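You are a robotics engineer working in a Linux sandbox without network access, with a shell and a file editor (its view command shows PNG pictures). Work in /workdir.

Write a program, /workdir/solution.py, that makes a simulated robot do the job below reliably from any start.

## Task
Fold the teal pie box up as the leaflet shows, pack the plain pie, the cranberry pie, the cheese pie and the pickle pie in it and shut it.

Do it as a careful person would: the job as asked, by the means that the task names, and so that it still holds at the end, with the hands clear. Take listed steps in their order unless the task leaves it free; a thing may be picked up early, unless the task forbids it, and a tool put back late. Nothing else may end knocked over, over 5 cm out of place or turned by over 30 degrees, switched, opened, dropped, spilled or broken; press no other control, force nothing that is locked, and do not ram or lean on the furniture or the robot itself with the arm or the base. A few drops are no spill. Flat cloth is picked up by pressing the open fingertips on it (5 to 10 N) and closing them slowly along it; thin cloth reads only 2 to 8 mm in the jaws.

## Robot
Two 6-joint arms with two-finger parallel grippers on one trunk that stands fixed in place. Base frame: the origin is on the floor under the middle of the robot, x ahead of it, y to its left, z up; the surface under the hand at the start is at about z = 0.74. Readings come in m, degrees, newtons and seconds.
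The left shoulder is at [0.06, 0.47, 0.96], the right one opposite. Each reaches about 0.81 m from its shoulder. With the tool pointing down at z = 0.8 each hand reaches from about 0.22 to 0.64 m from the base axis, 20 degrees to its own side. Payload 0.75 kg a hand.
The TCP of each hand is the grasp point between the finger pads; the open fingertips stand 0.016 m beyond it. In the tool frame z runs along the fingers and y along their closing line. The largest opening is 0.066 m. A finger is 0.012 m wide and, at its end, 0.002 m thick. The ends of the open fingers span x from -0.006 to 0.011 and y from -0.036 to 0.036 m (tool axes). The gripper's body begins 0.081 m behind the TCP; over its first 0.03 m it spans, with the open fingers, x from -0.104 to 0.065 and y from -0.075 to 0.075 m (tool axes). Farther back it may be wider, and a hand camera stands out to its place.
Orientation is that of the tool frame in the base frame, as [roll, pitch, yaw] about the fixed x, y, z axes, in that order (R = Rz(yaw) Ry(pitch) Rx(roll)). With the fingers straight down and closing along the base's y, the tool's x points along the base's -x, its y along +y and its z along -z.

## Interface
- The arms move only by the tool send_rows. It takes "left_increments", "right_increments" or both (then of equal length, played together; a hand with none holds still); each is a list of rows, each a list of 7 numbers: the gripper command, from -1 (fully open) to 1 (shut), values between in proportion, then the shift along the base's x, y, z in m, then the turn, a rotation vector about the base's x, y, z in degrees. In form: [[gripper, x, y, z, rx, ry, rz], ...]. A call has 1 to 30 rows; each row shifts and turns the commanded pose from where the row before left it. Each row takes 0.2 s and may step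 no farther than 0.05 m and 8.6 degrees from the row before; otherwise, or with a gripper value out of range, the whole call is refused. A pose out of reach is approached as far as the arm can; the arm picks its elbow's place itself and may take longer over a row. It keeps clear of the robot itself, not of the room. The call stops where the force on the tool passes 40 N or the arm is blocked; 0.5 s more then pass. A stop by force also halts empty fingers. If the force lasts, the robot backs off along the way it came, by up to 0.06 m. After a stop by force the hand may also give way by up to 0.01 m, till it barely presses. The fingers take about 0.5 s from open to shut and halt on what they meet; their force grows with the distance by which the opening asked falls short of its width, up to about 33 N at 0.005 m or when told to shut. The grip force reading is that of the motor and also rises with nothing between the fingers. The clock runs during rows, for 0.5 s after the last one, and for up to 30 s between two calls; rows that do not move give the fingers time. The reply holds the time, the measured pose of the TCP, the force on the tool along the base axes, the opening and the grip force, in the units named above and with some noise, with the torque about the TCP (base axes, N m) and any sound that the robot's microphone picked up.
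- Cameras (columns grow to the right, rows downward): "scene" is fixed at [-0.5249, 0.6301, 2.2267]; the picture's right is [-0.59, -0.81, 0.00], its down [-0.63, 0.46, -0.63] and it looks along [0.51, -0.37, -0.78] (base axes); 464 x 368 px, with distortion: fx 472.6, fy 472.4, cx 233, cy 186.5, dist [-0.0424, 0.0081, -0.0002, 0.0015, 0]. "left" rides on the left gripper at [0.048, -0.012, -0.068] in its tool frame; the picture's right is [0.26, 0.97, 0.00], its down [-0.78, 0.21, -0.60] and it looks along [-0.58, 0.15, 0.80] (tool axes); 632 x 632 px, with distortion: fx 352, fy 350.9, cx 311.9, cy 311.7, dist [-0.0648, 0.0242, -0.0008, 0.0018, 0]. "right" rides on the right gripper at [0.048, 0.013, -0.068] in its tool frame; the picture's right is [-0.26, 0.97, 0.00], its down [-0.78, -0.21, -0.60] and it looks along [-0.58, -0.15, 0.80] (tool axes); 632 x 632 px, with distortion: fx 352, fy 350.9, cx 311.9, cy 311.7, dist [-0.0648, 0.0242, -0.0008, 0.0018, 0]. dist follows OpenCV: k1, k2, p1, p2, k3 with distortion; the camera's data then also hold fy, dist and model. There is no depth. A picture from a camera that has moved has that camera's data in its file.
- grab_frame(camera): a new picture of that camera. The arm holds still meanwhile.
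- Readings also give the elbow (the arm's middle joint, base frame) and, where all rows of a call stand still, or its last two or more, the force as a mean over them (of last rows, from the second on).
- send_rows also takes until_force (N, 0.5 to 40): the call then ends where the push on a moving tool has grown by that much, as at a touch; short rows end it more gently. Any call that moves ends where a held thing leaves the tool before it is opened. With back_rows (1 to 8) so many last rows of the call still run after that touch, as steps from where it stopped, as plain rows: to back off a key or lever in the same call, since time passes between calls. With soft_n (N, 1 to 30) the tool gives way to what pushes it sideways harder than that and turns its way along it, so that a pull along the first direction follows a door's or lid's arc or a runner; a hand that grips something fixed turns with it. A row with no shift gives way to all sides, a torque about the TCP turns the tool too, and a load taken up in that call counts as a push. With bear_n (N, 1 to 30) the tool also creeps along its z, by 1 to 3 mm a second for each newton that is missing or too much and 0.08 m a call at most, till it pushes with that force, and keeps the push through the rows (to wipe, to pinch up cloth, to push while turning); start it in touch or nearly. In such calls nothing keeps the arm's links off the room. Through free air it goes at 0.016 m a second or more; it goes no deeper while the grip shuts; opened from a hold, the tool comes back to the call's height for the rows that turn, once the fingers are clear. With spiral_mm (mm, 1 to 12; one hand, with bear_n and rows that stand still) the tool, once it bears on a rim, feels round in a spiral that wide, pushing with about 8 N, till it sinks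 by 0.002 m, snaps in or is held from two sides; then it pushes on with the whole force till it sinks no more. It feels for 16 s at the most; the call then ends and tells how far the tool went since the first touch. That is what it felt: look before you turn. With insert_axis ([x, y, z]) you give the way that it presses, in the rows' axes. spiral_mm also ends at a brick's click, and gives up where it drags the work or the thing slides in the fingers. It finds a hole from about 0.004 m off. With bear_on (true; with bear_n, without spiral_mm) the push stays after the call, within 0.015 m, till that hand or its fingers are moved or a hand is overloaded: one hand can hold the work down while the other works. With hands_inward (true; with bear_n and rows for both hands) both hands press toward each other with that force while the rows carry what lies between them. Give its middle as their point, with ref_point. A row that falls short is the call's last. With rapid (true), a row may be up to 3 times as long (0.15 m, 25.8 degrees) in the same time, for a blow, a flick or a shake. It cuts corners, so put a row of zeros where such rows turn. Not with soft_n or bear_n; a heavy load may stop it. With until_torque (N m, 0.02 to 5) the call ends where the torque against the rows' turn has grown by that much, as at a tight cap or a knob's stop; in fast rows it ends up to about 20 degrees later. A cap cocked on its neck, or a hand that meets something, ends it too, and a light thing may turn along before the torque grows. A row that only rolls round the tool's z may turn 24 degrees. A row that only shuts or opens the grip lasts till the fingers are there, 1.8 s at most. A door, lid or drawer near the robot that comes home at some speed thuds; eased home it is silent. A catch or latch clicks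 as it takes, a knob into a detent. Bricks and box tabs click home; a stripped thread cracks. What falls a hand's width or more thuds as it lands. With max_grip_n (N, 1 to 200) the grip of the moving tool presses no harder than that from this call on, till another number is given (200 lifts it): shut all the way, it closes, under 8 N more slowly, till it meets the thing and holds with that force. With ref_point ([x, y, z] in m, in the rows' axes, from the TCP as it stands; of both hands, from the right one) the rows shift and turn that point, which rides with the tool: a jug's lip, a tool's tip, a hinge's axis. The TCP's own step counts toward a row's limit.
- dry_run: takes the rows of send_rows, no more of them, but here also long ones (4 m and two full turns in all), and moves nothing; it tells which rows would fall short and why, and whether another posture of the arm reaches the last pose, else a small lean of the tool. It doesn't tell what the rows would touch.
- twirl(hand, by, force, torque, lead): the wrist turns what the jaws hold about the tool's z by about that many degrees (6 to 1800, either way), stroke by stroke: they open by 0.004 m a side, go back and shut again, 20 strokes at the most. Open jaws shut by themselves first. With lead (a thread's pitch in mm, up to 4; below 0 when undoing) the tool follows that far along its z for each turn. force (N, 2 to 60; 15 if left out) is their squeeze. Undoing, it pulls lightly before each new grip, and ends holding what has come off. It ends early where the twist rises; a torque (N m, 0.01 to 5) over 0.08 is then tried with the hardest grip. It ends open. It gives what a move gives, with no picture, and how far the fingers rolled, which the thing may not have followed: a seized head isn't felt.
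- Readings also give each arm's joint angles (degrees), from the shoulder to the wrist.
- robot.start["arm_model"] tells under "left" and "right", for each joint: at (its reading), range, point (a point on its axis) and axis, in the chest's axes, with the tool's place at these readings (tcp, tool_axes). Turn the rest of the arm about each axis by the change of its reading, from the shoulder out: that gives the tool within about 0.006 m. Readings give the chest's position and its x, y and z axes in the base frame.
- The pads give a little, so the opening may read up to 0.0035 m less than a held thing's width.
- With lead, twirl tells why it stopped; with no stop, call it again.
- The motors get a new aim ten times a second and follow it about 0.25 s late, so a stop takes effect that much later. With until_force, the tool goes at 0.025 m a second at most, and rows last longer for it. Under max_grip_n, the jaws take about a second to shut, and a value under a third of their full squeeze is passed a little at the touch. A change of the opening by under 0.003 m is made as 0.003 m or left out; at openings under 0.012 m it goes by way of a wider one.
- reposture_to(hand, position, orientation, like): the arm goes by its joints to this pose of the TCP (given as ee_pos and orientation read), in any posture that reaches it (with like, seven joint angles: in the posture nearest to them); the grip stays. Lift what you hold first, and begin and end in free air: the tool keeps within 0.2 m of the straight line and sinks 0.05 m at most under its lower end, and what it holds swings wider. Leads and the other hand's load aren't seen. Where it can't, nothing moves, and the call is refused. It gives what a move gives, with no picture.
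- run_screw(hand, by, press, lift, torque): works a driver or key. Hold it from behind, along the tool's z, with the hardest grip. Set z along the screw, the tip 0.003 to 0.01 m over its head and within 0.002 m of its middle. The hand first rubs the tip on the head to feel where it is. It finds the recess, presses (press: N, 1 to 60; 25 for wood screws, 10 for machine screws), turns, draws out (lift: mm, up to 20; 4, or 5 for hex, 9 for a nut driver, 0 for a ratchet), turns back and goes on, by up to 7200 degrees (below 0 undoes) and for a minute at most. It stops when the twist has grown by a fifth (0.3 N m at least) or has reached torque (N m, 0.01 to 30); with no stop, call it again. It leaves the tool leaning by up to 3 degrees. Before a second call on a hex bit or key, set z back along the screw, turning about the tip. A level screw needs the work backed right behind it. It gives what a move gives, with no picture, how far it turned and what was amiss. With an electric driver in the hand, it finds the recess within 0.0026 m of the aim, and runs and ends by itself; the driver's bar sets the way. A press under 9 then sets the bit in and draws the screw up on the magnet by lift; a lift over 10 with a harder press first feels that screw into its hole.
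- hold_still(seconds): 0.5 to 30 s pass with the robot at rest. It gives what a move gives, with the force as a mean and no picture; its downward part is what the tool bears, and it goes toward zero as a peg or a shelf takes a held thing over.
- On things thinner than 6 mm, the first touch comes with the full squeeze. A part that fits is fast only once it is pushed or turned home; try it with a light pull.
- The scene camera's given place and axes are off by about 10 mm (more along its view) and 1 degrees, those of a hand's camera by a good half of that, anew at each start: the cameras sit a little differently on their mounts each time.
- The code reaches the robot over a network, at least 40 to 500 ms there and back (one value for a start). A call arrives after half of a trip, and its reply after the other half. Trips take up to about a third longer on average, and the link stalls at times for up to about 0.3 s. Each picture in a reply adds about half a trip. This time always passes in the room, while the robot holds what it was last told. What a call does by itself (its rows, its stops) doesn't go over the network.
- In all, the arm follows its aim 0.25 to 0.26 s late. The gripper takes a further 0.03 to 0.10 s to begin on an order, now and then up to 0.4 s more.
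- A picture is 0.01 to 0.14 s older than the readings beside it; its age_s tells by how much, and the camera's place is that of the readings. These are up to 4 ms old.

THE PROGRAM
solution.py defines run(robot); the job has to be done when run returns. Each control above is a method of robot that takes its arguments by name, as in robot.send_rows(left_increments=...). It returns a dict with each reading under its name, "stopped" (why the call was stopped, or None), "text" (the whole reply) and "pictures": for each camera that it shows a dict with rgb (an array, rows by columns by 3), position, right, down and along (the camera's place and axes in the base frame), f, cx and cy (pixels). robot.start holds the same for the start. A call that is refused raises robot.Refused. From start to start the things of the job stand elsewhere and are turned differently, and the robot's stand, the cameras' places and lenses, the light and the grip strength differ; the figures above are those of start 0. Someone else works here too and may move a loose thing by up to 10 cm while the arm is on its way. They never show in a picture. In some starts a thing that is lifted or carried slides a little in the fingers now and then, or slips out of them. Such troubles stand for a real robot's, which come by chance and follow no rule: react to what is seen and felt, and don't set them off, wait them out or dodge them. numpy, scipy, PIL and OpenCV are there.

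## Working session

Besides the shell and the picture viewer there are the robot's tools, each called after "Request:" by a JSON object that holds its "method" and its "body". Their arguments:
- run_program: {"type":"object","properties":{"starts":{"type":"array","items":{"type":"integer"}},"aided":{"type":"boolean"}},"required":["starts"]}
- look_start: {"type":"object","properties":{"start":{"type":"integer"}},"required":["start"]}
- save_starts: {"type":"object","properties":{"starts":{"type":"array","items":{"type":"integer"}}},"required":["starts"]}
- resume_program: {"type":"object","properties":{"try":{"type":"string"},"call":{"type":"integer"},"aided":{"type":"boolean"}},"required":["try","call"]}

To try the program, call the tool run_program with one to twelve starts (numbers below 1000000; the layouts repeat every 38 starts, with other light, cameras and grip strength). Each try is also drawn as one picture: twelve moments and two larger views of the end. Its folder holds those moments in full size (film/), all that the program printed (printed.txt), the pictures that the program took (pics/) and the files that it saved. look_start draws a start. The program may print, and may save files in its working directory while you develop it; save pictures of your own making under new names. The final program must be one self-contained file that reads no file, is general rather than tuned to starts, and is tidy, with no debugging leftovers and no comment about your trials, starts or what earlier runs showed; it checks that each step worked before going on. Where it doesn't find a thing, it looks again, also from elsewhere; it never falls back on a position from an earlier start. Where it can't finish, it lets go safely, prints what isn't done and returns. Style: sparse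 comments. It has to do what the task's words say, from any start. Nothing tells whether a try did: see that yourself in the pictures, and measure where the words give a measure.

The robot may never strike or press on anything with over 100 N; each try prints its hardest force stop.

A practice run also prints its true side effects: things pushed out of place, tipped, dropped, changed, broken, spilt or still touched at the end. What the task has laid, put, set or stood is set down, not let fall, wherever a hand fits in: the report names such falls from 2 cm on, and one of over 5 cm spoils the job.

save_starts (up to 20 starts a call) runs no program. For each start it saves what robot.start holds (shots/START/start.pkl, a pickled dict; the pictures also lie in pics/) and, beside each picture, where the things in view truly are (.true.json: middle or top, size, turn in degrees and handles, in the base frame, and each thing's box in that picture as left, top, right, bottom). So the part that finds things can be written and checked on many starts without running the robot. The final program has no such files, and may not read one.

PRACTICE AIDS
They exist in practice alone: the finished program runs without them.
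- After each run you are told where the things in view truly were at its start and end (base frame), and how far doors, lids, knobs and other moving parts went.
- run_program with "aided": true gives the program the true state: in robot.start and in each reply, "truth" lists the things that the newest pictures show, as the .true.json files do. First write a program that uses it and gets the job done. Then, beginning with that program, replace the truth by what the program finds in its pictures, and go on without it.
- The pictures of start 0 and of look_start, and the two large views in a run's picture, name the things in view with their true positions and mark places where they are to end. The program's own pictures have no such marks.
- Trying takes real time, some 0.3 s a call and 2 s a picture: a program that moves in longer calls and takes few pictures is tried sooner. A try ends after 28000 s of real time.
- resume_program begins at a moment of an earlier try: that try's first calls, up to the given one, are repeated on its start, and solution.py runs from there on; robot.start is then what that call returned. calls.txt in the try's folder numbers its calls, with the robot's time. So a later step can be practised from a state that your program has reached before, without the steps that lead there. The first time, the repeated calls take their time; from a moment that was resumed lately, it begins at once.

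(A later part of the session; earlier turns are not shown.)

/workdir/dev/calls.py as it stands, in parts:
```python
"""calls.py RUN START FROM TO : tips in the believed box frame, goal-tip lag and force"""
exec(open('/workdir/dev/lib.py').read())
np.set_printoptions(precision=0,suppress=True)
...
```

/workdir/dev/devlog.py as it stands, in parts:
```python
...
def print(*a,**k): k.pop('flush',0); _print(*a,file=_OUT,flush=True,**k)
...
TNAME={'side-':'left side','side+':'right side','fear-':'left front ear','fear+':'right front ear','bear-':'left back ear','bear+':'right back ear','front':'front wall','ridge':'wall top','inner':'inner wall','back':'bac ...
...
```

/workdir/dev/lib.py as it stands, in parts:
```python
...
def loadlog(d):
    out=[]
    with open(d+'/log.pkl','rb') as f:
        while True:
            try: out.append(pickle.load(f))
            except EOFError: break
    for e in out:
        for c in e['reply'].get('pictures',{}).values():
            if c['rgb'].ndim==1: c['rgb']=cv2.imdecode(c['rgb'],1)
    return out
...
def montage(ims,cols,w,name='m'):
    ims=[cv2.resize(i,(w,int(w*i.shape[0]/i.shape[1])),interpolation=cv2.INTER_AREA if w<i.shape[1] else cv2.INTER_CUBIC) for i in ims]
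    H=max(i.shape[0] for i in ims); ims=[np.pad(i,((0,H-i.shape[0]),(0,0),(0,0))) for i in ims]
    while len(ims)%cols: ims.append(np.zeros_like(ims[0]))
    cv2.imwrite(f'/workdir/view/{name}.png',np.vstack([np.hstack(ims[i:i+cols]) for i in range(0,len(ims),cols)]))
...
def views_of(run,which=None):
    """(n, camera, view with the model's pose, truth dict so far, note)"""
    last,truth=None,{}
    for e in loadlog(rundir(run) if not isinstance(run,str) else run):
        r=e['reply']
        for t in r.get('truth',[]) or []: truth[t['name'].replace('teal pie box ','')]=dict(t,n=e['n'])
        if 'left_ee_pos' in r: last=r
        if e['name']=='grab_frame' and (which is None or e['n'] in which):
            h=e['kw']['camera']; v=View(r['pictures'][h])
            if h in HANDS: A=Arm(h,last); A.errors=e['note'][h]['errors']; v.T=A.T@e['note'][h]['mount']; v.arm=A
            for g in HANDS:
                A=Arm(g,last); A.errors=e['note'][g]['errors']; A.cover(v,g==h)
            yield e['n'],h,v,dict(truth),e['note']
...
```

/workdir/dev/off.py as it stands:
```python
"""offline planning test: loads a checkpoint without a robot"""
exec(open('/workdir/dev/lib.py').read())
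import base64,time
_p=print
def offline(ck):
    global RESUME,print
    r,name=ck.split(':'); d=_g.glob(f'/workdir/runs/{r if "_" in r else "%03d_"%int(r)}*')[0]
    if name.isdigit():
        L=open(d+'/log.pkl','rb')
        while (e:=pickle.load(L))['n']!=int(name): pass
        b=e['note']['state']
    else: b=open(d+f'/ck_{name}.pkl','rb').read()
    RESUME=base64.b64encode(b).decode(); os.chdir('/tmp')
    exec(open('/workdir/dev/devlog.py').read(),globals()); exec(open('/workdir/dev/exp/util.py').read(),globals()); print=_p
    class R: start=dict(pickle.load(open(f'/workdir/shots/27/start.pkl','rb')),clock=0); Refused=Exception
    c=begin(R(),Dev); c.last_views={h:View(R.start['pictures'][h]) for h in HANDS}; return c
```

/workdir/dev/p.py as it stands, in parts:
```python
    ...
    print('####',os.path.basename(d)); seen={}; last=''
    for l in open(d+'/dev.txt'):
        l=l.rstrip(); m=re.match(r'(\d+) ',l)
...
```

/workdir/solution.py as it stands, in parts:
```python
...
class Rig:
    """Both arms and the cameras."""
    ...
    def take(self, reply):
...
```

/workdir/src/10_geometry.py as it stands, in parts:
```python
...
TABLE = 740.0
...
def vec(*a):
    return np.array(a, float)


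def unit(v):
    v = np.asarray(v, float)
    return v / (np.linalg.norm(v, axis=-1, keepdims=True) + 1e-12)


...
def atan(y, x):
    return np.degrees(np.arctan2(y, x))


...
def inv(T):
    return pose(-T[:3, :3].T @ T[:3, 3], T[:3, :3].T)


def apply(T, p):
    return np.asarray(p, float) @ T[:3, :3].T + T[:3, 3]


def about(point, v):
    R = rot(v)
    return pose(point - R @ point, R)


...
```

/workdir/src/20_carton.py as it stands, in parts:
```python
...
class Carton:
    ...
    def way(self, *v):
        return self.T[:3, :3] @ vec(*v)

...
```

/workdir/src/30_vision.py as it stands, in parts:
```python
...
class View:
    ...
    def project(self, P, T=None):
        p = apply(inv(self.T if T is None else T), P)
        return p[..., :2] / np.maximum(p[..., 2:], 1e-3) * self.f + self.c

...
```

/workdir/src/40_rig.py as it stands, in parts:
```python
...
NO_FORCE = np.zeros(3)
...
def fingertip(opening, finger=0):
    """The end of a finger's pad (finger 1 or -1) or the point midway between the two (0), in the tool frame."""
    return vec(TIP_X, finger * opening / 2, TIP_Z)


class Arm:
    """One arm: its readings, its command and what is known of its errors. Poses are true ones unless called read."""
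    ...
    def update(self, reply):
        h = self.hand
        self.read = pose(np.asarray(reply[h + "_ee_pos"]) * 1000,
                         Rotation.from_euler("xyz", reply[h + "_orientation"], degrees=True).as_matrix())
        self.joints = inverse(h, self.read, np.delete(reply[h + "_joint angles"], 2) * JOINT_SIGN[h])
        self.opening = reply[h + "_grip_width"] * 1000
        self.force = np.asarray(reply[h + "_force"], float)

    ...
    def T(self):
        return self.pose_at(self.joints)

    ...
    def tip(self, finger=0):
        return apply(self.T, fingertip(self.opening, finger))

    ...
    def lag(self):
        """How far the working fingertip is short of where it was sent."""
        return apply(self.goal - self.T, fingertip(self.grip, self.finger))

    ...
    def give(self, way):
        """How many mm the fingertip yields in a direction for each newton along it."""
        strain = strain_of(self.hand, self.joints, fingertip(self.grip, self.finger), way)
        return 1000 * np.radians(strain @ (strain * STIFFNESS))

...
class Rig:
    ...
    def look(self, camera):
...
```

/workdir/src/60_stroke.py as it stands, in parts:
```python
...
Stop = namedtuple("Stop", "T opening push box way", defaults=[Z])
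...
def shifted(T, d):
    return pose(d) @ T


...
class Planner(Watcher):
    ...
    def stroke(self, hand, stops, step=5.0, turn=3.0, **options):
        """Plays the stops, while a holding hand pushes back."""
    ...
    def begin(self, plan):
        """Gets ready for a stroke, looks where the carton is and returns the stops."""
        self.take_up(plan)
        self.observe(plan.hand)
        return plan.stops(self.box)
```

```bash
cd /workdir && cat > dev/nips.py <<'EOF'
"""nips.py RUN : one line for each nip"""
exec(open('/workdir/dev/lib.py').read())
import re
I=lambda v:' '.join(f'{x:.0f}' for x in v)
for d in sorted(_g.glob(f'/workdir/runs/{int(sys.argv[1]):03d}_start*')):
    txt=open(d+'/dev.txt').read().splitlines(); L={}
    f=open(d+'/log.pkl','rb')
    while True:
        try: e=pickle.load(f)
        except EOFError: break
        if 'left_ee_pos' in e['reply'] and e['note']: L[e['n']]=(e['reply'],e['note']['state'])
    def arm(n,h):
        r,st=L[n]; st=pickle.loads(st); A=Arm(h,r); j=A.joints,A.opening,A.force; A.__dict__.update(st['arms'][h]); A.joints,A.opening,A.force=j; return A,st['box'][0]
    plan=None
    for l in txt:
        if ' PLAN ' in l: plan=l.split()
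        if ' drive ' in l and plan and float(re.findall(r'-?\d+',' '.join(plan[5:8]))[2])<40 and 'peak' not in l:
            h={'l':'left','r':'right'}[plan[3][0]]; n0,n1=int(plan[0]),int(l.split()[0])
            ns=[n for n in range(n0,n1+1) if n in L]
            k=next((n for n in ns if np.linalg.norm(arm(n,h)[0].push[:2])>5.5),None)
            if k is None: continue
            A,B=arm(k,h); u=unit(A.push*[1,1,0]); pad=-A.finger*A.T[:3,1]; w=np.cross(Z,u)
            if A.tip(A.finger)[2]>TABLE+9: continue
            s=f"{d[-7:]} {k} {plan[3]} at {I(apply(inv(B),A.tip(A.finger)))} lean {np.degrees(np.arcsin(pad[2])):.0f} roll {np.degrees(np.arcsin(A.T[2,0])):.0f} ask {atan(pad@w,pad@u):.0f} give {A.give(u):.1f} q {I(A.joints[3:])} P{A.push@u:.0f} F {-A.force@u:.0f},{A.force@w:.0f},{A.force[2]:.0f} |"
            for n in [n for n in ns if n>k][:3]:
                C,_=arm(n,h); s+=f" z{C.tip(C.finger)[2]-TABLE:.0f} in{-C.lag@u:.0f} F{-C.force@u:.0f};"
            print(s,' '.join(re.sub(r'lag \[.*?\]','',l).split()[2:5]))
EOF
python3 dev/nips.py 59 | sed 's/start//'
```

```text
11 53 l+1 at 130 -117 7 lean 17 roll -30 ask 5 give 5.0 q -46 43 62 P12 F 15,-2,6 | z14 in2 F19; z22 in2 F20; z26 in2 F18; True side+=36 fear+=31
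11 115 r-1 at -130 -106 3 lean 10 roll 11 ask 2 give 3.6 q 7 39 139 P12 F 16,-2,1 | z6 in2 F12; z14 in-1 F14; z27 in-1 F15; True side-=37 fear-=32
11 255 r-1 at -1 -185 3 lean 14 roll -1 ask 2 give 3.5 q 20 51 33 P7 F 12,4,1 | z11 in2 F8; z21 in-0 F10; z32 in-0 F8; False ridge=18 inner=-1
11 482 l+1 at 26 346 3 lean 17 roll 12 ask -1 give 2.5 q -23 50 15 P8 F 9,-5,7 | z32 in2 F8; z57 in1 F8; z82 in0 F8; True flap=3 box=382,71,1
12 69 l-1 at 129 115 1 lean 15 roll -1 ask -1 give 3.2 q -15 66 -128 P12 F 16,1,3 | z8 in2 F16; z12 in42 F4; False box=364,66,20
12 80 l-1 at 129 111 2 lean 18 roll 11 ask -1 give 3.3 q -29 59 -116 P13 F 15,-2,5 | z9 in2 F18; z18 in1 F19; z25 in1 F17; True side+=39 bear+=31
12 234 r-1 at -129 116 3 lean 11 roll 25 ask 5 give 4.3 q 26 37 108 P14 F 17,-0,-2 | z8 in2 F12; z15 in-1 F14; z21 in-3 F16; True side-=49 bear-=26
12 344 r-1 at -1 -185 2 lean 14 roll -1 ask 1 give 3.5 q 20 44 17 P7 F 11,6,3 | z9 in1 F8; z22 in-0 F10; z35 in27 F-2; False
12 363 r-1 at -1 -185 2 lean 14 roll -1 ask 2 give 3.5 q 20 44 17 P8 F 12,3,4 | z9 in1 F9; z19 in-1 F8; z30 in-0 F9; True front=2 ridge=73
_2 66 l-1 at 129 112 2 lean 14 roll 4 ask 4 give 3.8 q -15 61 -138 P12 F 17,1,2 | z11 in2 F15; z19 in1 F16; z23 in2 F16; True side+=35 bear+=34
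_2 141 r-1 at -130 118 3 lean 13 roll 17 ask 3 give 3.9 q 6 44 121 P12 F 16,0,0 | z6 in1 F14; z14 in-1 F13; z22 in-3 F17; True side-=45 bear-=36
_2 257 r-1 at -0 -185 3 lean 13 roll 5 ask -2 give 2.1 q 14 41 44 P7 F 14,2,2 | z17 in16 F-2; z24 in14 F6; z33 in15 F-0; True box=412,55,-11
_2 277 r-1 at -2 -185 3 lean 13 roll 5 ask -2 give 2.1 q 14 41 44 P8 F 14,5,0 | z10 in1 F8; z20 in-0 F12; z32 in-0 F10; True ridge=18 inner=-1
_2 411 l+1 at 1 345 3 lean 14 roll -1 ask -2 give 3.5 q -19 46 20 P8 F 10,3,3 | z27 in2 F9; z55 in0 F9; z79 in0 F8; True fear-=87 front=52
20 88 l-1 at 129 112 2 lean 14 roll 2 ask -2 give 2.9 q -8 71 -118 P12 F 16,2,2 | z10 in3 F16; z9 in40 F6; False side+=1 box=378,76,9
20 101 l-1 at 129 113 2 lean 15 roll 2 ask -2 give 2.9 q -8 71 -118 P13 F 14,-4,0 | z10 in2 F19; z10 in41 F4; False side+=0 box=378,74,9
20 117 l-1 at 129 111 2 lean 14 roll 2 ask -3 give 2.9 q -8 71 -118 P14 F 15,-3,4 | z9 in44 F2; False side+=1
20 132 l-1 at 129 113 2 lean 14 roll 2 ask -3 give 2.9 q -8 71 -118 P15 F 20,1,5 | z10 in3 F19; z18 in1 F22; z15 in47 F5; False side+=0 bear+=4
20 147 l-1 at 129 113 2 lean 15 roll 3 ask -2 give 2.9 q -8 71 -118 P15 F 23,3,4 | z12 in3 F22; z19 in2 F23; z23 in6 F18; True side+=31 bear+=62
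27 55 r+1 at 130 -110 3 lean 15 roll 23 ask 6 give 4.6 q 33 59 116 P12 F 16,-1,2 | z12 in2 F17; z20 in2 F20; z25 in2 F18; True side+=34 fear+=33
27 118 l+1 at -129 -117 4 lean 12 roll 17 ask 1 give 4.5 q -2 31 -150 P12 F 16,3,1 | z9 in2 F12; z17 in-0 F14; z23 in-1 F14; False side-=59 fear-=49
27 189 r-1 at -3 -185 2 lean 13 roll 5 ask -4 give 2.3 q 17 43 40 P7 F 12,4,2 | z10 in1 F7; z21 in-0 F9; z36 in16 F0; True box=414,47,-8
27 209 r-1 at 0 -185 2 lean 14 roll 5 ask -5 give 2.3 q 18 43 40 P8 F 13,3,2 | z11 in2 F7; z25 in19 F-0; z31 in17 F6; True front=1 ridge=1
27 229 r-1 at -3 -184 1 lean 13 roll 5 ask -4 give 2.3 q 18 42 40 P9 F 14,2,1 | z9 in1 F11; z22 in-0 F12; z35 in2 F10; True front=19 ridge=53
27 375 l+1 at -2 353 1 lean 12 roll 7 ask -2 give 3.4 q -19 53 13 P8 F 12,-5,11 | z25 in2 F8; z53 in0 F8; z79 in-0 F9; True lid=43 flap=3
33 78 l-1 at 129 112 2 lean 14 roll 2 ask 1 give 2.5 q -11 66 -115 P12 F 15,-1,1 | z11 in3 F18; z17 in2 F18; z25 in1 F20; True side+=32 bear+=30
33 153 r-1 at -130 -110 3 lean 14 roll 4 ask 2 give 3.0 q -13 39 149 P12 F 18,-2,2 | z6 in1 F14; z14 in-1 F15; z24 in-2 F16; True side-=40 fear-=23
33 269 r-1 at -2 -185 3 lean 14 roll 2 ask -2 give 2.4 q 16 40 38 P7 F 9,2,0 | z12 in1 F7; z22 in0 F7; z31 in0 F9; True
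33 293 r-1 at -0 -185 3 lean 14 roll 2 ask -2 give 2.5 q 17 40 37 P8 F 14,2,4 | z10 in1 F8; z21 in-0 F11; z32 in-0 F9; True ridge=16 inner=-1
33 448 l+1 at -7 345 2 lean 17 roll 12 ask 5 give 2.3 q -24 49 17 P8 F 11,-1,12 | z31 in20 F1; z54 in17 F1; z77 in18 F-1; True box=355,40,-4
33 468 l+1 at -7 346 2 lean 17 roll 12 ask 5 give 2.3 q -24 49 17 P8 F 9,-3,5 | z33 in19 F-1; z61 in19 F-0; z88 in19 F0; True
33 488 l+1 at -6 346 2 lean 17 roll 12 ask 4 give 2.3 q -24 49 18 P8 F 8,-2,3 | z38 in18 F-0; z68 in18 F-0; z98 in17 F0; True box=354,41,-4
33 509 l+1 at -6 345 2 lean 17 roll 12 ask 5 give 2.3 q -24 49 17 P8 F 10,-2,9 | z38 in18 F-1; z69 in18 F1; z100 in17 F1; True box=354,41,-4
33 533 l+1 at -6 345 2 lean 18 roll 12 ask 4 give 2.3 q -25 49 18 P8 F 9,-3,6 | z38 in19 F0; z69 in18 F1; z101 in19 F-1; True box=354,42,-4
33 556 l+1 at -7 346 2 lean 17 roll 12 ask 5 give 2.3 q -24 49 17 P8 F 10,-3,5 | z39 in19 F1; z69 in18 F-0; z101 in19 F-1; True box=355,43,-4
```

```bash
cd /workdir && python3 - <<'EOF'
s=open('dev/nips.py').read()
s=s.replace("""            s=f"{d[-7:]} {k}""","""            xa=A.T[:3,0]*(-1 if A.T[2,0]>0 else 1); tb=apply(inv(B),A.tip(A.finger)); toward=-np.sign(tb[1])*B[:3,1]@xa
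            s=f"lead {9.6*xa@u:.1f} drop {-9.6*xa[2]:.1f} near {toward:+.0f} {d[-7:]} {k}""")
s=s.replace(""" give {A.give(u):.1f} q {I(A.joints[3:])}""","")
open('dev/nips.py','w').write(s)
EOF
python3 dev/nips.py 59 | sed 's/start//; s/ in[-0-9]* F[-0-9]*//g; s/ F [-0-9,]*//' | cut -c1-125
```

```text
lead 2.2 drop 4.8 near +1 11 53 l+1 at 130 -117 7 lean 17 roll -30 ask 5 P12 | z14; z22; z26; True side+=36 fear+=31
lead 0.7 drop 1.8 near -1 11 115 r-1 at -130 -106 3 lean 10 roll 11 ask 2 P12 | z6; z14; z27; True side-=37 fear-=32
lead -0.3 drop 0.1 near -0 11 255 r-1 at -1 -185 3 lean 14 roll -1 ask 2 P7 | z11; z21; z32; False ridge=18 inner=-1
lead 0.7 drop 2.0 near +0 11 482 l+1 at 26 346 3 lean 17 roll 12 ask -1 P8 | z32; z57; z82; True flap=3 box=382,71,1
lead 0.2 drop 0.1 near +1 12 69 l-1 at 129 115 1 lean 15 roll -1 ask -1 P12 | z8; z12; False box=364,66,20
lead 0.4 drop 1.8 near -1 12 80 l-1 at 129 111 2 lean 18 roll 11 ask -1 P13 | z9; z18; z25; True side+=39 bear+=31
lead 1.6 drop 4.1 near +1 12 234 r-1 at -129 116 3 lean 11 roll 25 ask 5 P14 | z8; z15; z21; True side-=49 bear-=26
lead -0.2 drop 0.1 near -0 12 344 r-1 at -1 -185 2 lean 14 roll -1 ask 1 P7 | z9; z22; z35; False
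lead -0.3 drop 0.1 near -0 12 363 r-1 at -1 -185 2 lean 14 roll -1 ask 2 P8 | z9; z19; z30; True front=2 ridge=73
lead 0.9 drop 0.7 near -1 _2 66 l-1 at 129 112 2 lean 14 roll 4 ask 4 P12 | z11; z19; z23; True side+=35 bear+=34
lead 1.2 drop 2.8 near +1 _2 141 r-1 at -130 118 3 lean 13 roll 17 ask 3 P12 | z6; z14; z22; True side-=45 bear-=36
lead -0.1 drop 0.8 near -0 _2 257 r-1 at -0 -185 3 lean 13 roll 5 ask -2 P7 | z17; z24; z33; True box=412,55,-11
lead -0.1 drop 0.8 near -0 _2 277 r-1 at -2 -185 3 lean 13 roll 5 ask -2 P8 | z10; z20; z32; True ridge=18 inner=-1
lead -0.3 drop 0.2 near -0 _2 411 l+1 at 1 345 3 lean 14 roll -1 ask -2 P8 | z27; z55; z79; True fear-=87 front=52
lead -0.3 drop 0.4 near -1 20 88 l-1 at 129 112 2 lean 14 roll 2 ask -2 P12 | z10; z9; False side+=1 box=378,76,9
lead -0.3 drop 0.4 near -1 20 101 l-1 at 129 113 2 lean 15 roll 2 ask -2 P13 | z10; z10; False side+=0 box=378,74,9
lead -0.4 drop 0.4 near -1 20 117 l-1 at 129 111 2 lean 14 roll 2 ask -3 P14 | z9; False side+=1
lead -0.4 drop 0.4 near -1 20 132 l-1 at 129 113 2 lean 14 roll 2 ask -3 P15 | z10; z18; z15; False side+=0 bear+=4
lead -0.3 drop 0.4 near -1 20 147 l-1 at 129 113 2 lean 15 roll 3 ask -2 P15 | z12; z19; z23; True side+=31 bear+=62
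lead 0.2 drop 3.7 near -1 27 55 r+1 at 130 -110 3 lean 15 roll 23 ask 6 P12 | z12; z20; z25; True side+=34 fear+=33
lead 0.4 drop 2.9 near +1 27 118 l+1 at -129 -117 4 lean 12 roll 17 ask 1 P12 | z9; z17; z23; False side-=59 fear-=49
lead -0.6 drop 0.8 near -0 27 189 r-1 at -3 -185 2 lean 13 roll 5 ask -4 P7 | z10; z21; z36; True box=414,47,-8
lead -0.6 drop 0.8 near -0 27 209 r-1 at 0 -185 2 lean 14 roll 5 ask -5 P8 | z11; z25; z31; True front=1 ridge=1
lead -0.5 drop 0.8 near -0 27 229 r-1 at -3 -184 1 lean 13 roll 5 ask -4 P9 | z9; z22; z35; True front=19 ridge=53
lead 0.6 drop 1.2 near +0 27 375 l+1 at -2 353 1 lean 12 roll 7 ask -2 P8 | z25; z53; z79; True lid=43 flap=3
lead 0.3 drop 0.4 near -1 33 78 l-1 at 129 112 2 lean 14 roll 2 ask 1 P12 | z11; z17; z25; True side+=32 bear+=30
lead 0.5 drop 0.6 near -1 33 153 r-1 at -130 -110 3 lean 14 roll 4 ask 2 P12 | z6; z14; z24; True side-=40 fear-=23
lead -0.2 drop 0.3 near -0 33 269 r-1 at -2 -185 3 lean 14 roll 2 ask -2 P7 | z12; z22; z31; True
lead -0.2 drop 0.3 near -0 33 293 r-1 at -0 -185 3 lean 14 roll 2 ask -2 P8 | z10; z21; z32; True ridge=16 inner=-1
lead -0.1 drop 2.0 near -0 33 448 l+1 at -7 345 2 lean 17 roll 12 ask 5 P8 | z31; z54; z77; True box=355,40,-4
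lead -0.1 drop 2.1 near -0 33 468 l+1 at -7 346 2 lean 17 roll 12 ask 5 P8 | z33; z61; z88; True
lead -0.1 drop 2.0 near -0 33 488 l+1 at -6 346 2 lean 17 roll 12 ask 4 P8 | z38; z68; z98; True box=354,41,-4
lead -0.1 drop 2.0 near -0 33 509 l+1 at -6 345 2 lean 17 roll 12 ask 5 P8 | z38; z69; z100; True box=354,41,-4
lead -0.1 drop 2.0 near -0 33 533 l+1 at -6 345 2 lean 18 roll 12 ask 4 P8 | z38; z69; z101; True box=354,42,-4
lead -0.1 drop 2.0 near -0 33 556 l+1 at -7 346 2 lean 17 roll 12 ask 5 P8 | z39; z69; z101; True box=355,43,-4
```

```bash
cd /workdir && cat dev/build.py; python3 - <<'EOF'
exec(open('/workdir/dev/lib.py').read())
ims=[]
for s,ns in ((27,range(302,311)),(2,range(348,357)),(33,range(368,378))):
    for n,h,v,t,note in views_of(f'/workdir/runs/059_start{s}',ns):
        if h!='scene':
            B=note['box'][0]; u=v.project(apply(B,vec(0,-84,10))[None])[0]; print(s,n,h,u, apply(inv(B),v.T[:3,3]))
            x,y=np.clip(u.astype(int),130,500); ims.append(v.rgb[y-130:y+130,x-130:x+130,::-1].copy())
            last=t
    print({k:v for k,v in last['inner wall'].items()})
montage(ims[:6],3,420)
EOF
```

```text
"""build.py [EXP [RUN:CKPT]]"""
import sys, glob, base64, pickle
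parts=[open(f).read() for f in sorted(glob.glob('/workdir/src/*.py'))]
if len(sys.argv)>1:
    res=''
    if len(sys.argv)>2:
        r,name=sys.argv[2].split(':'); f=glob.glob(f'/workdir/runs/{r if "_" in r else "%03d_"%int(r)}*')[0]
        if name.isdigit():
            L=open(f+'/log.pkl','rb')
            while (e:=pickle.load(L))['n']!=int(name): pass
            b=e['note']['state']
        else: b=open(f+f'/ck_{name}.pkl','rb').read()
        res=base64.b64encode(b).decode()
        print('resume',f,'call',pickle.loads(b)['n'])
    parts.append(f'RESUME="{res}"\n'+open('/workdir/dev/devlog.py').read()); parts.append(open('/workdir/dev/exp/util.py').read()); parts.append(open(f'/workdir/dev/exp/{sys.argv[1]}.py').read())
open('/workdir/solution.py','w').write('\n\n'.join(p.rstrip('\n')+'\n' for p in parts))
compile(open('/workdir/solution.py').read(),'solution.py','exec')
27 306 right [374.51 164.26] [ 145.29 -148.01  194.76]
27 308 right [332.92 155.35] [ 104.32 -235.63  154.34]
27 310 right [327.93 162.48] [  10.18 -232.89  193.46]
{'name': 'teal pie box inner wall', 'centre': [0.401, -0.036, 0.765], 'handles': [[0.401, -0.036, 0.751]], 'moves': 'turns', 'axis': [-0.99, 0.14, 0.0], 'pivot': [0.401, -0.037, 0.788], 'now': 98.1, 'shut_open': [90.0, 0.0], 'n': 310}
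2 350 right [370.34 181.76] [ 157.54 -136.5   189.91]
2 352 right [361.06 175.95] [  88.38 -121.73  235.85]
2 356 right [327.61 157.79] [ 112.27 -231.58  154.03]
{'name': 'teal pie box inner wall', 'centre': [0.398, -0.028, 0.767], 'handles': [[0.398, -0.027, 0.753]], 'moves': 'turns', 'axis': [-0.98, 0.18, 0.0], 'pivot': [0.397, -0.029, 0.789], 'now': 107.3, 'shut_open': [90.0, 0.0], 'n': 356}
33 369 right [319.56 178.24] [-110.85  -63.59  232.64]
33 372 right [342.28 148.33] [-139.19 -132.07  206.66]
33 377 right [309.78 170.23] [-187.04  -74.75  170.73]
{'name': 'teal pie box inner wall', 'centre': [0.351, -0.023, 0.767], 'handles': [[0.351, -0.022, 0.753]], 'moves': 'turns', 'axis': [-1.0, -0.03, 0.0], 'pivot': [0.351, -0.024, 0.789], 'now': 107.4, 'shut_open': [90.0, 0.0], 'n': 377}
```

View /workdir/view/m.png

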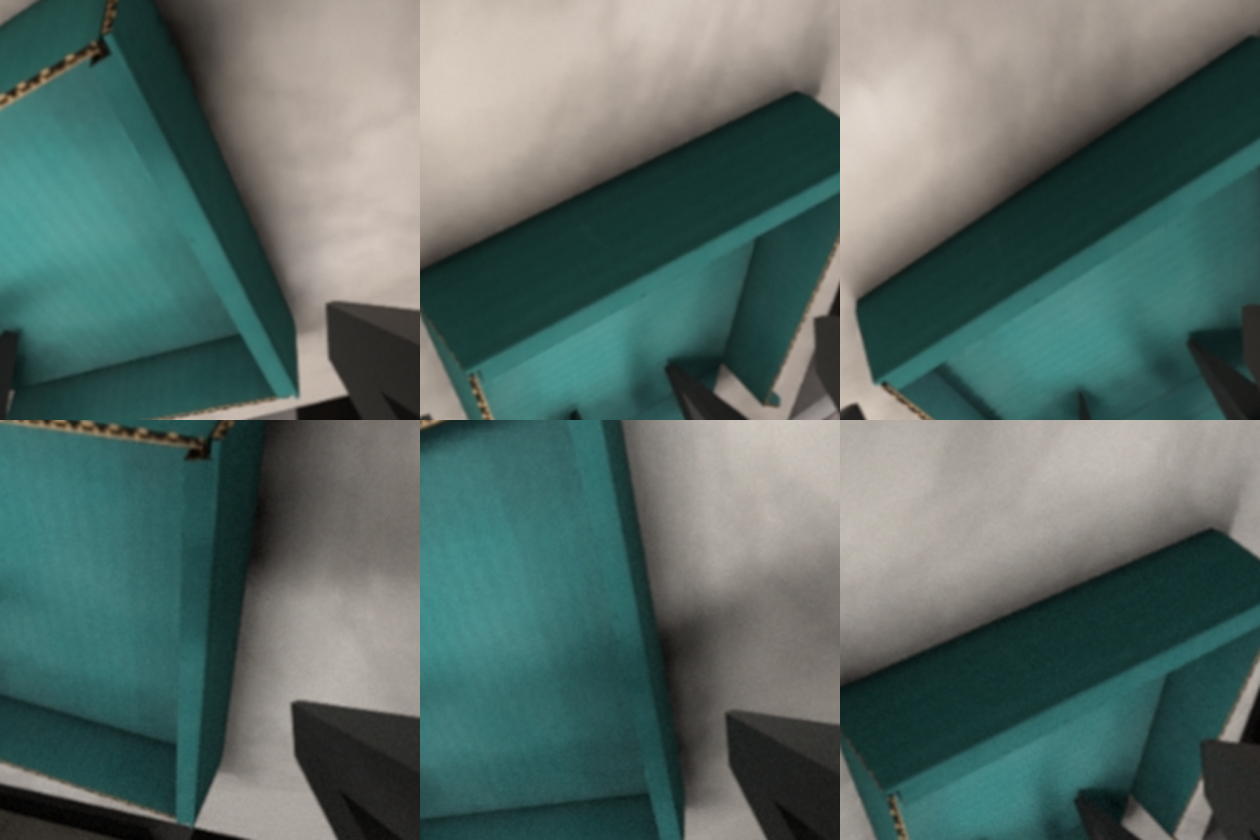

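```bash
cd /workdir && cat > dev/exp/lock.py <<'EOF'
def run(robot):
    c=begin(robot,Dev); h='right'; arm=c[h]
    def st(tag):
        c.look('scene'); t=c.robot.truth
        print(c.robot.n,tag,' '.join(f"{k}={t[TNAME[k]]['now']:.1f}" for k in ('front','ridge','inner','fear+','fear-','side+','side-')),f'o{arm.opening:.1f}','tip',apply(inv(c.box.T),arm.tip()),'F',inv(c.box.T)[:3,:3]@arm.force,c.heard[-30:])
        return 'click' in c.heard
    c.heard=''
    st('now'); T=arm.goal
    c.stroke(h,[Stop(T,0,NO_FORCE,None)]*6)
    if st('shut'): return
    for f in (5,10,16):
        c.stroke(h,[Stop(T,0,-Z*f,None)]*2)
        if st(f'down {f}'): break
    c.stroke(h,[Stop(T,0,NO_FORCE,None)]*2); st('eased')
    if 'click' not in c.heard:
        for a in (4,-4):
            c.stroke(h,[Stop(about(apply(T,fingertip(0)),c.box.way(*X)*a)@T,0,NO_FORCE,None)]*2)
            if st(f'tilt {a}'): break
    if 'click' not in c.heard:
        for z in (2,5):
            c.stroke(h,[Stop(shifted(T,Z*z),0,NO_FORCE,None)]*2)
            if st(f'up {z}'): break
    c.stroke(h,[Stop(T,24,NO_FORCE,None)]*4); st('open')
EOF
python3 dev/build.py lock 059_start2:346
```

```text
Traceback (most recent call last):
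  File "/workdir/dev/build.py", line 10, in <module>
    while (e:=pickle.load(L))['n']!=int(name): pass
              ~~~~~~~~~~~^^^
EOFError: Ran out of input
```

Request:
{"method": "resume_program", "body": {"try": "059_start2", "call": 346, "aided": true}}

```text
start 2: the program ran to its end; ended at 1038 s after 12 calls; force stops 0; side effects: none; picture: runs/060_start2/film.png
truly, at the start (base frame, m): teal pie box middle [0.469, 0.039, 0.741], turned 8.0 degrees; plain pie middle [0.446, -0.243, 0.76], turned 157.0 degrees; teal pie box inside top [0.469, 0.041, 0.743], turned 8.0 degrees; cranberry pie middle [0.365, -0.209, 0.76], turned -163.0 degrees; cheese pie middle [0.411, -0.324, 0.76], turned -123.0 degrees; pickle pie middle [0.33, -0.29, 0.76], turned -83.0 degrees; teal pie box left side middle [0.361, 0.023, 0.741], turned to 0.0 degrees (shut 90.0, open 0.0); teal pie box left back ear middle [0.345, 0.136, 0.741], turned to 0.0 degrees (shut 90.0, open 0.0); teal pie box back wall middle [0.452, 0.152, 0.741], turned to -0.0 degrees (shut 90.0, open 0.0); teal pie box left front ear middle [0.378, -0.092, 0.741], turned to -0.0 degrees (shut 90.0, open 0.0); teal pie box left lid wing middle [0.338, 0.249, 0.741], turned to 0.0 degrees (shut 90.0, open 0.0); teal pie box front wall middle [0.486, -0.074, 0.741], turned to -0.0 degrees (shut 90.0, open 0.0); teal pie box lid middle [0.437, 0.26, 0.741], turned to 0.0 degrees (shut 90.0, open 0.0); teal pie box wall top middle [0.49, -0.099, 0.741], turned to 0.0 degrees (shut 90.0, open 0.0); teal pie box right side middle [0.577, 0.055, 0.741], turned to 0.0 degrees (shut 90.0, open 0.0); pie tray middle [0.388, -0.266, 0.744], turned 157.0 degrees
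truly, at the end (base frame, m): teal pie box middle [0.41, 0.022, 0.741], turned -10.0 degrees; plain pie middle [0.446, -0.243, 0.76], turned 157.0 degrees; teal pie box inside top [0.41, 0.024, 0.743], turned -10.0 degrees; cranberry pie middle [0.365, -0.209, 0.76], turned -163.0 degrees; cheese pie middle [0.411, -0.324, 0.76], turned -123.0 degrees; pickle pie middle [0.33, -0.29, 0.76], turned -83.0 degrees; teal pie box wall top middle [0.394, -0.065, 0.787], turned to 82.5 degrees (shut 90.0, open 0.0); teal pie box right side middle [0.495, 0.007, 0.764], turned to 90.1 degrees (shut 90.0, open 0.0); teal pie box inner wall middle [0.395, -0.061, 0.765], turned to 96.5 degrees (shut 90.0, open 0.0); teal pie box left side middle [0.325, 0.037, 0.764], turned to 90.1 degrees (shut 90.0, open 0.0); teal pie box front wall middle [0.394, -0.068, 0.764], turned to 89.4 degrees (shut 90.0, open 0.0); teal pie box back wall middle [0.43, 0.135, 0.741], turned to -0.0 degrees (shut 90.0, open 0.0); teal pie box left back ear middle [0.331, 0.148, 0.764], turned to -32.3 degrees (shut 90.0, open 0.0); teal pie box lid middle [0.449, 0.242, 0.741], turned to -0.0 degrees (shut 90.0, open 0.0); teal pie box right lid wing middle [0.548, 0.228, 0.742], turned to 0.2 degrees (shut 90.0, open 0.0); teal pie box left lid wing middle [0.352, 0.262, 0.742], turned to 0.2 degrees (shut 90.0, open 0.0)
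truly, parts that move: teal pie box left side turns from 90 (shut) to 0 (open) degrees: 0 at the start, 0 to 154.5 on the way, 90.1 at the end; teal pie box left back ear turns from 90 (shut) to 0 (open) degrees: 0 at the start, -58.8 to 35.8 on the way, -32.3 at the end; teal pie box back wall turns from 90 (shut) to 0 (open) degrees: -0 at the start, -5.4 to 0.2 on the way, -0 at the end; teal pie box left front ear turns from 90 (shut) to 0 (open) degrees: -0 at the start, -58.9 to 138.8 on the way, 89.6 at the end; teal pie box left lid wing turns from 90 (shut) to 0 (open) degrees: 0 at the start, 0 to 0.2 on the way, 0.2 at the end; teal pie box front wall turns from 90 (shut) to 0 (open) degrees: -0 at the start, -0.1 to 90.7 on the way, 89.4 at the end; teal pie box lid turns from 90 (shut) to 0 (open) degrees: 0 at the start, -0.2 to 4.4 on the way, -0 at the end; teal pie box wall top turns from 90 (shut) to 0 (open) degrees: 0 at the start, -0.1 to 98.4 on the way, 82.5 at the end
```

```bash
cd /workdir; cat runs/060*/dev.txt
```

```text
4 ! stopped in row 1 (right hand): the held thing left the tool; the commanded pose is now the measured one
5 ! left hand out of reach, approached as far as the arm can: row 9 (row 9: the arm would meet the other arm; short by 0.017 m and 3.0 degrees)
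5 FAILED finding the things Astray('out of reach, approached as far as the arm can: row 9 (row 9: the arm would meet the other arm; short by 0.017 m and 3.0 degrees)')
6 ! left hand out of reach, approached as far as the arm can: row 1 (row 1: the arm would meet the other arm; short by 0.004 m and 1.0 degrees)
The left hand is not clear: out of reach, approached as far as the arm can: row 1 (row 1: the arm would meet the other arm; short by 0.004 m and 1.0 degrees)
7 ! stopped in row 5 (left hand): the arm was blocked (arm near the other arm); the commanded pose is now the measured one
The right hand is not clear: stopped in row 5 (left hand): the arm was blocked (arm near the other arm); the commanded pose is now the measured one
8 ! left hand out of reach, approached as far as the arm can: row 1 (row 1: the arm would meet the other arm; short by 0.012 m and 1.0 degrees)
The left hand is not clear: out of reach, approached as far as the arm can: row 1 (row 1: the arm would meet the other arm; short by 0.012 m and 1.0 degrees)
12 END side-=90 side+=90 bear-=-32 front=89 ridge=82 inner=96 box=410,22,-10 real 27
```

```bash
cd /workdir; ls -d runs/059_start2* runs/06*; sed -i "s|f'/workdir/runs/{r if \"_\" in r else \"%03d_\"%int(r)}\*'|f'/workdir/runs/{r if \"_\" in r else \"%03d_*\"%int(r)}'|" dev/build.py dev/off.py; grep -n "glob(f" dev/build.py dev/off.py | cut -c1-170; python3 dev/build.py lock 059_start2:346; python3 - <<'EOF'
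import pickle
f=open('/workdir/runs/060_start2/log.pkl','rb')
while True:
    try: e=pickle.load(f)
    except EOFError: break
    t=e['reply'].get('text','')
    print(e['n'],e['name'],[l for l in t.splitlines() if 'heard' in l or 'sound' in l], {x['name'][13:]:x['now'] for x in e['reply'].get('truth',[]) or [] if x['name'][13:] in ('front wall','wall top','inner wall')})
EOF
```

```text
runs/059_start2
runs/059_start20
runs/059_start27
runs/060_start2
dev/build.py:7:        r,name=sys.argv[2].split(':'); f=glob.glob(f'/workdir/runs/{r if "_" in r else "%03d_*"%int(r)}')[0]
dev/off.py:7:    r,name=ck.split(':'); d=_g.glob(f'/workdir/runs/{r if "_" in r else "%03d_*"%int(r)}')[0]
resume /workdir/runs/059_start2 call 346
0 start [] {'inner wall': 104.7, 'front wall': 89.4, 'wall top': 70.1}
1 grab_frame [] {'inner wall': 108.9, 'front wall': 89.8, 'wall top': 69.5}
2 grab_frame [] {'front wall': 89.5, 'inner wall': 99.7, 'wall top': 79.4}
3 grab_frame [] {'inner wall': 99.2, 'front wall': 89.8, 'wall top': 81.3}
4 send_rows [] {'inner wall': 98.0, 'front wall': 89.5, 'wall top': 82.3}
5 send_rows [] {'inner wall': 97.9, 'front wall': 89.5, 'wall top': 82.5}
6 send_rows [] {'inner wall': 97.9, 'front wall': 89.5, 'wall top': 82.5}
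7 send_rows [] {'front wall': 89.4, 'inner wall': 96.5, 'wall top': 82.5}
8 send_rows [] {'front wall': 89.4, 'inner wall': 96.5, 'wall top': 82.5}
9 send_rows [] {'wall top': 82.5, 'inner wall': 96.5, 'front wall': 89.4}
10 send_rows [] {'wall top': 82.5, 'inner wall': 96.5, 'front wall': 89.4}
11 send_rows [] {'wall top': 82.5, 'inner wall': 96.5, 'front wall': 89.4}
12 grab_frame [] {'wall top': 82.5, 'inner wall': 96.5, 'front wall': 89.4}
```

```bash
cd /workdir && cat > dev/exp/lock.py <<'EOF'
def run(robot):
    c=begin(robot,Dev); h='right'; arm=c[h]
    def st(tag,r=None):
        if r is None: c.look('scene')
        t=c.robot.truth
        print(c.robot.n,tag,' '.join(f"{k}={t[TNAME[k]]['now']:.1f}" for k in ('front','ridge','inner')),f'o{arm.opening:.1f}','tip',apply(inv(c.box.T),arm.tip()),'F',inv(c.box.T)[:3,:3]@arm.force,c.heard[-30:])
        return 'click' in c.heard
    c.heard=''
    st('now',1); T=arm.goal
    for k in range(4):
        c.stroke(h,[Stop(T,9,NO_FORCE,None)]*2); st('hold 9',1)
    c.stroke(h,[Stop(T,0,NO_FORCE,None)]*6); st('shut',1)
    for f in (5,10):
        c.stroke(h,[Stop(T,0,-Z*f,None)]*2); st(f'down {f}',1)
    c.stroke(h,[Stop(T,0,NO_FORCE,None)]*2); st('eased',1)
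    c.stroke(h,[Stop(T,24,NO_FORCE,None)]*4); st('open',1)
    c.stroke(h,[Stop(shifted(T,Z*55),24,NO_FORCE,None)]); st('up')
    for k in range(3): Rig.take(c,c.robot.hold_still(seconds=25)); st('wait')
EOF
sed -i 's/; \[c.look(h) for h in HANDS if hasattr(robot.robot,.grab_frame.)\]/; [c.look(h) for h in HANDS if hasattr(robot.robot,"grab_frame") and not globals().get("QUICK")]/' dev/devlog.py; sed -i '1i QUICK=1' dev/exp/lock.py; python3 dev/build.py lock 059_start2:346 && grep -c QUICK solution.py
```

```text
resume /workdir/runs/059_start2 call 346
2
```

Request:
{"method": "resume_program", "body": {"try": "059_start2", "call": 346, "aided": true}}

```text
start 2: the program ran to its end; ended at 1113 s after 18 calls; force stops 0; side effects: pie box is still touched; picture: runs/061_start2/film.png
truly, at the start (base frame, m): teal pie box middle [0.469, 0.039, 0.741], turned 8.0 degrees; plain pie middle [0.446, -0.243, 0.76], turned 157.0 degrees; teal pie box inside top [0.469, 0.041, 0.743], turned 8.0 degrees; cranberry pie middle [0.365, -0.209, 0.76], turned -163.0 degrees; cheese pie middle [0.411, -0.324, 0.76], turned -123.0 degrees; pickle pie middle [0.33, -0.29, 0.76], turned -83.0 degrees; teal pie box left side middle [0.361, 0.023, 0.741], turned to 0.0 degrees (shut 90.0, open 0.0); teal pie box left back ear middle [0.345, 0.136, 0.741], turned to 0.0 degrees (shut 90.0, open 0.0); teal pie box back wall middle [0.452, 0.152, 0.741], turned to -0.0 degrees (shut 90.0, open 0.0); teal pie box left front ear middle [0.378, -0.092, 0.741], turned to -0.0 degrees (shut 90.0, open 0.0); teal pie box left lid wing middle [0.338, 0.249, 0.741], turned to 0.0 degrees (shut 90.0, open 0.0); teal pie box front wall middle [0.486, -0.074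, 0.741], turned to -0.0 degrees (shut 90.0, open 0.0); teal pie box lid middle [0.437, 0.26, 0.741], turned to 0.0 degrees (shut 90.0, open 0.0); teal pie box wall top middle [0.49, -0.099, 0.741], turned to 0.0 degrees (shut 90.0, open 0.0); teal pie box right side middle [0.577, 0.055, 0.741], turned to 0.0 degrees (shut 90.0, open 0.0); pie tray middle [0.388, -0.266, 0.744], turned 157.0 degrees
truly, at the end (base frame, m): teal pie box middle [0.413, 0.055, 0.741], turned -10.0 degrees; plain pie middle [0.446, -0.243, 0.76], turned 157.0 degrees; teal pie box inside top [0.413, 0.057, 0.743], turned -10.0 degrees; cranberry pie middle [0.365, -0.209, 0.76], turned -163.0 degrees; cheese pie middle [0.411, -0.324, 0.76], turned -123.0 degrees; pickle pie middle [0.33, -0.29, 0.76], turned -83.0 degrees; teal pie box wall top middle [0.397, -0.032, 0.787], turned to 81.4 degrees (shut 90.0, open 0.0); teal pie box back wall middle [0.432, 0.168, 0.742], turned to 0.0 degrees (shut 90.0, open 0.0); teal pie box inner wall middle [0.398, -0.028, 0.765], turned to 97.6 degrees (shut 90.0, open 0.0); teal pie box front wall middle [0.396, -0.035, 0.764], turned to 89.4 degrees (shut 90.0, open 0.0); teal pie box right side middle [0.498, 0.04, 0.764], turned to 90.1 degrees (shut 90.0, open 0.0); teal pie box left side middle [0.327, 0.07, 0.764], turned to 90.0 degrees (shut 90.0, open 0.0); teal pie box left back ear middle [0.333, 0.181, 0.764], turned to -32.2 degrees (shut 90.0, open 0.0); teal pie box lid middle [0.451, 0.275, 0.742], turned to -0.0 degrees (shut 90.0, open 0.0); teal pie box right lid wing middle [0.55, 0.261, 0.742], turned to 0.2 degrees (shut 90.0, open 0.0); teal pie box left lid wing middle [0.354, 0.296, 0.742], turned to 0.2 degrees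 (shut 90.0, open 0.0)
truly, parts that move: teal pie box left side turns from 90 (shut) to 0 (open) degrees: 0 at the start, 0 to 90.1 on the way, 90 at the end; teal pie box left back ear turns from 90 (shut) to 0 (open) degrees: 0 at the start, -32.3 to 0 on the way, -32.2 at the end; teal pie box back wall turns from 90 (shut) to 0 (open) degrees: -0 at the start, -0 to -0 on the way, 0 at the end; teal pie box left front ear turns from 90 (shut) to 0 (open) degrees: -0 at the start, -0 to -0 on the way, -0 at the end; teal pie box left lid wing turns from 90 (shut) to 0 (open) degrees: 0 at the start, 0 to 0.2 on the way, 0.2 at the end; teal pie box front wall turns from 90 (shut) to 0 (open) degrees: -0 at the start, -0 to 90.1 on the way, 89.4 at the end; teal pie box lid turns from 90 (shut) to 0 (open) degrees: 0 at the start, 0 to 0 on the way, -0 at the end; teal pie box wall top turns from 90 (shut) to 0 (open) degrees: 0 at the start, 0 to 81.4 on the way, 81.4 at the end
```

```bash
cd /workdir; cat runs/061*/dev.txt
```

```text
346 now front=89.4 ridge=70.1 inner=104.7 o12.0 tip [  1.4 -88.   11.6] F [ 3.1  7.6 -2.7] 
347 ! heard: click, click
347 ! stopped in row 1 (right hand): the held thing left the tool; the commanded pose is now the measured one
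348 hold 9 front=90.1 ridge=81.4 inner=99.2 o8.3 tip [  1.7 -89.6  11. ] F [-1.  -6.1  4.1] heard: click, click
349 hold 9 front=90.1 ridge=81.4 inner=99.2 o8.3 tip [  1.6 -89.5  11. ] F [-0.5 -2.6  5.7] heard: click, click
350 hold 9 front=90.1 ridge=81.4 inner=99.2 o8.3 tip [  1.6 -89.5  11. ] F [-0.2 -3.2  6.2] heard: click, click
351 hold 9 front=90.1 ridge=81.4 inner=99.2 o8.3 tip [  1.6 -89.5  11. ] F [ 0.9 -2.3  6.1] heard: click, click
352 shut front=90.1 ridge=81.4 inner=99.2 o8.3 tip [  1.6 -89.5  11. ] F [-1.2 -2.2  5.9] heard: click, click
353 down 5 front=89.9 ridge=81.4 inner=99.2 o8.3 tip [  1.7 -89.6  11. ] F [-1.1 -2.1  9.1] heard: click, click
354 down 10 front=89.9 ridge=81.4 inner=99.2 o8.3 tip [  1.7 -89.6  11. ] F [ 3.4  4.2 15.9] heard: click, click
355 eased front=89.9 ridge=81.4 inner=99.2 o8.3 tip [  1.5 -89.6  11. ] F [-0.   0.1 -7.5] heard: click, click
356 open front=89.4 ridge=81.4 inner=97.6 o24.2 tip [  0.2 -89.2  11.8] F [-0.6 -0.8 -2.9] heard: click, click
358 up front=89.4 ridge=81.4 inner=97.6 o24.2 tip [ -1.1 -90.   63.6] F [ 0.1  0.1 -3.2] heard: click, click
360 wait front=89.4 ridge=81.4 inner=97.6 o24.2 tip [ -0.3 -86.5  72.6] F [ 2.1  4.  -1.3] heard: click, click
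362 wait front=89.4 ridge=81.4 inner=97.6 o24.2 tip [ -0.1 -85.6  75.9] F [ 0.9  1.  -0.8] heard: click, click
364 wait front=89.4 ridge=81.4 inner=97.6 o24.2 tip [ -0.  -84.8  77.4] F [0.4 1.3 0.2] heard: click, click
```

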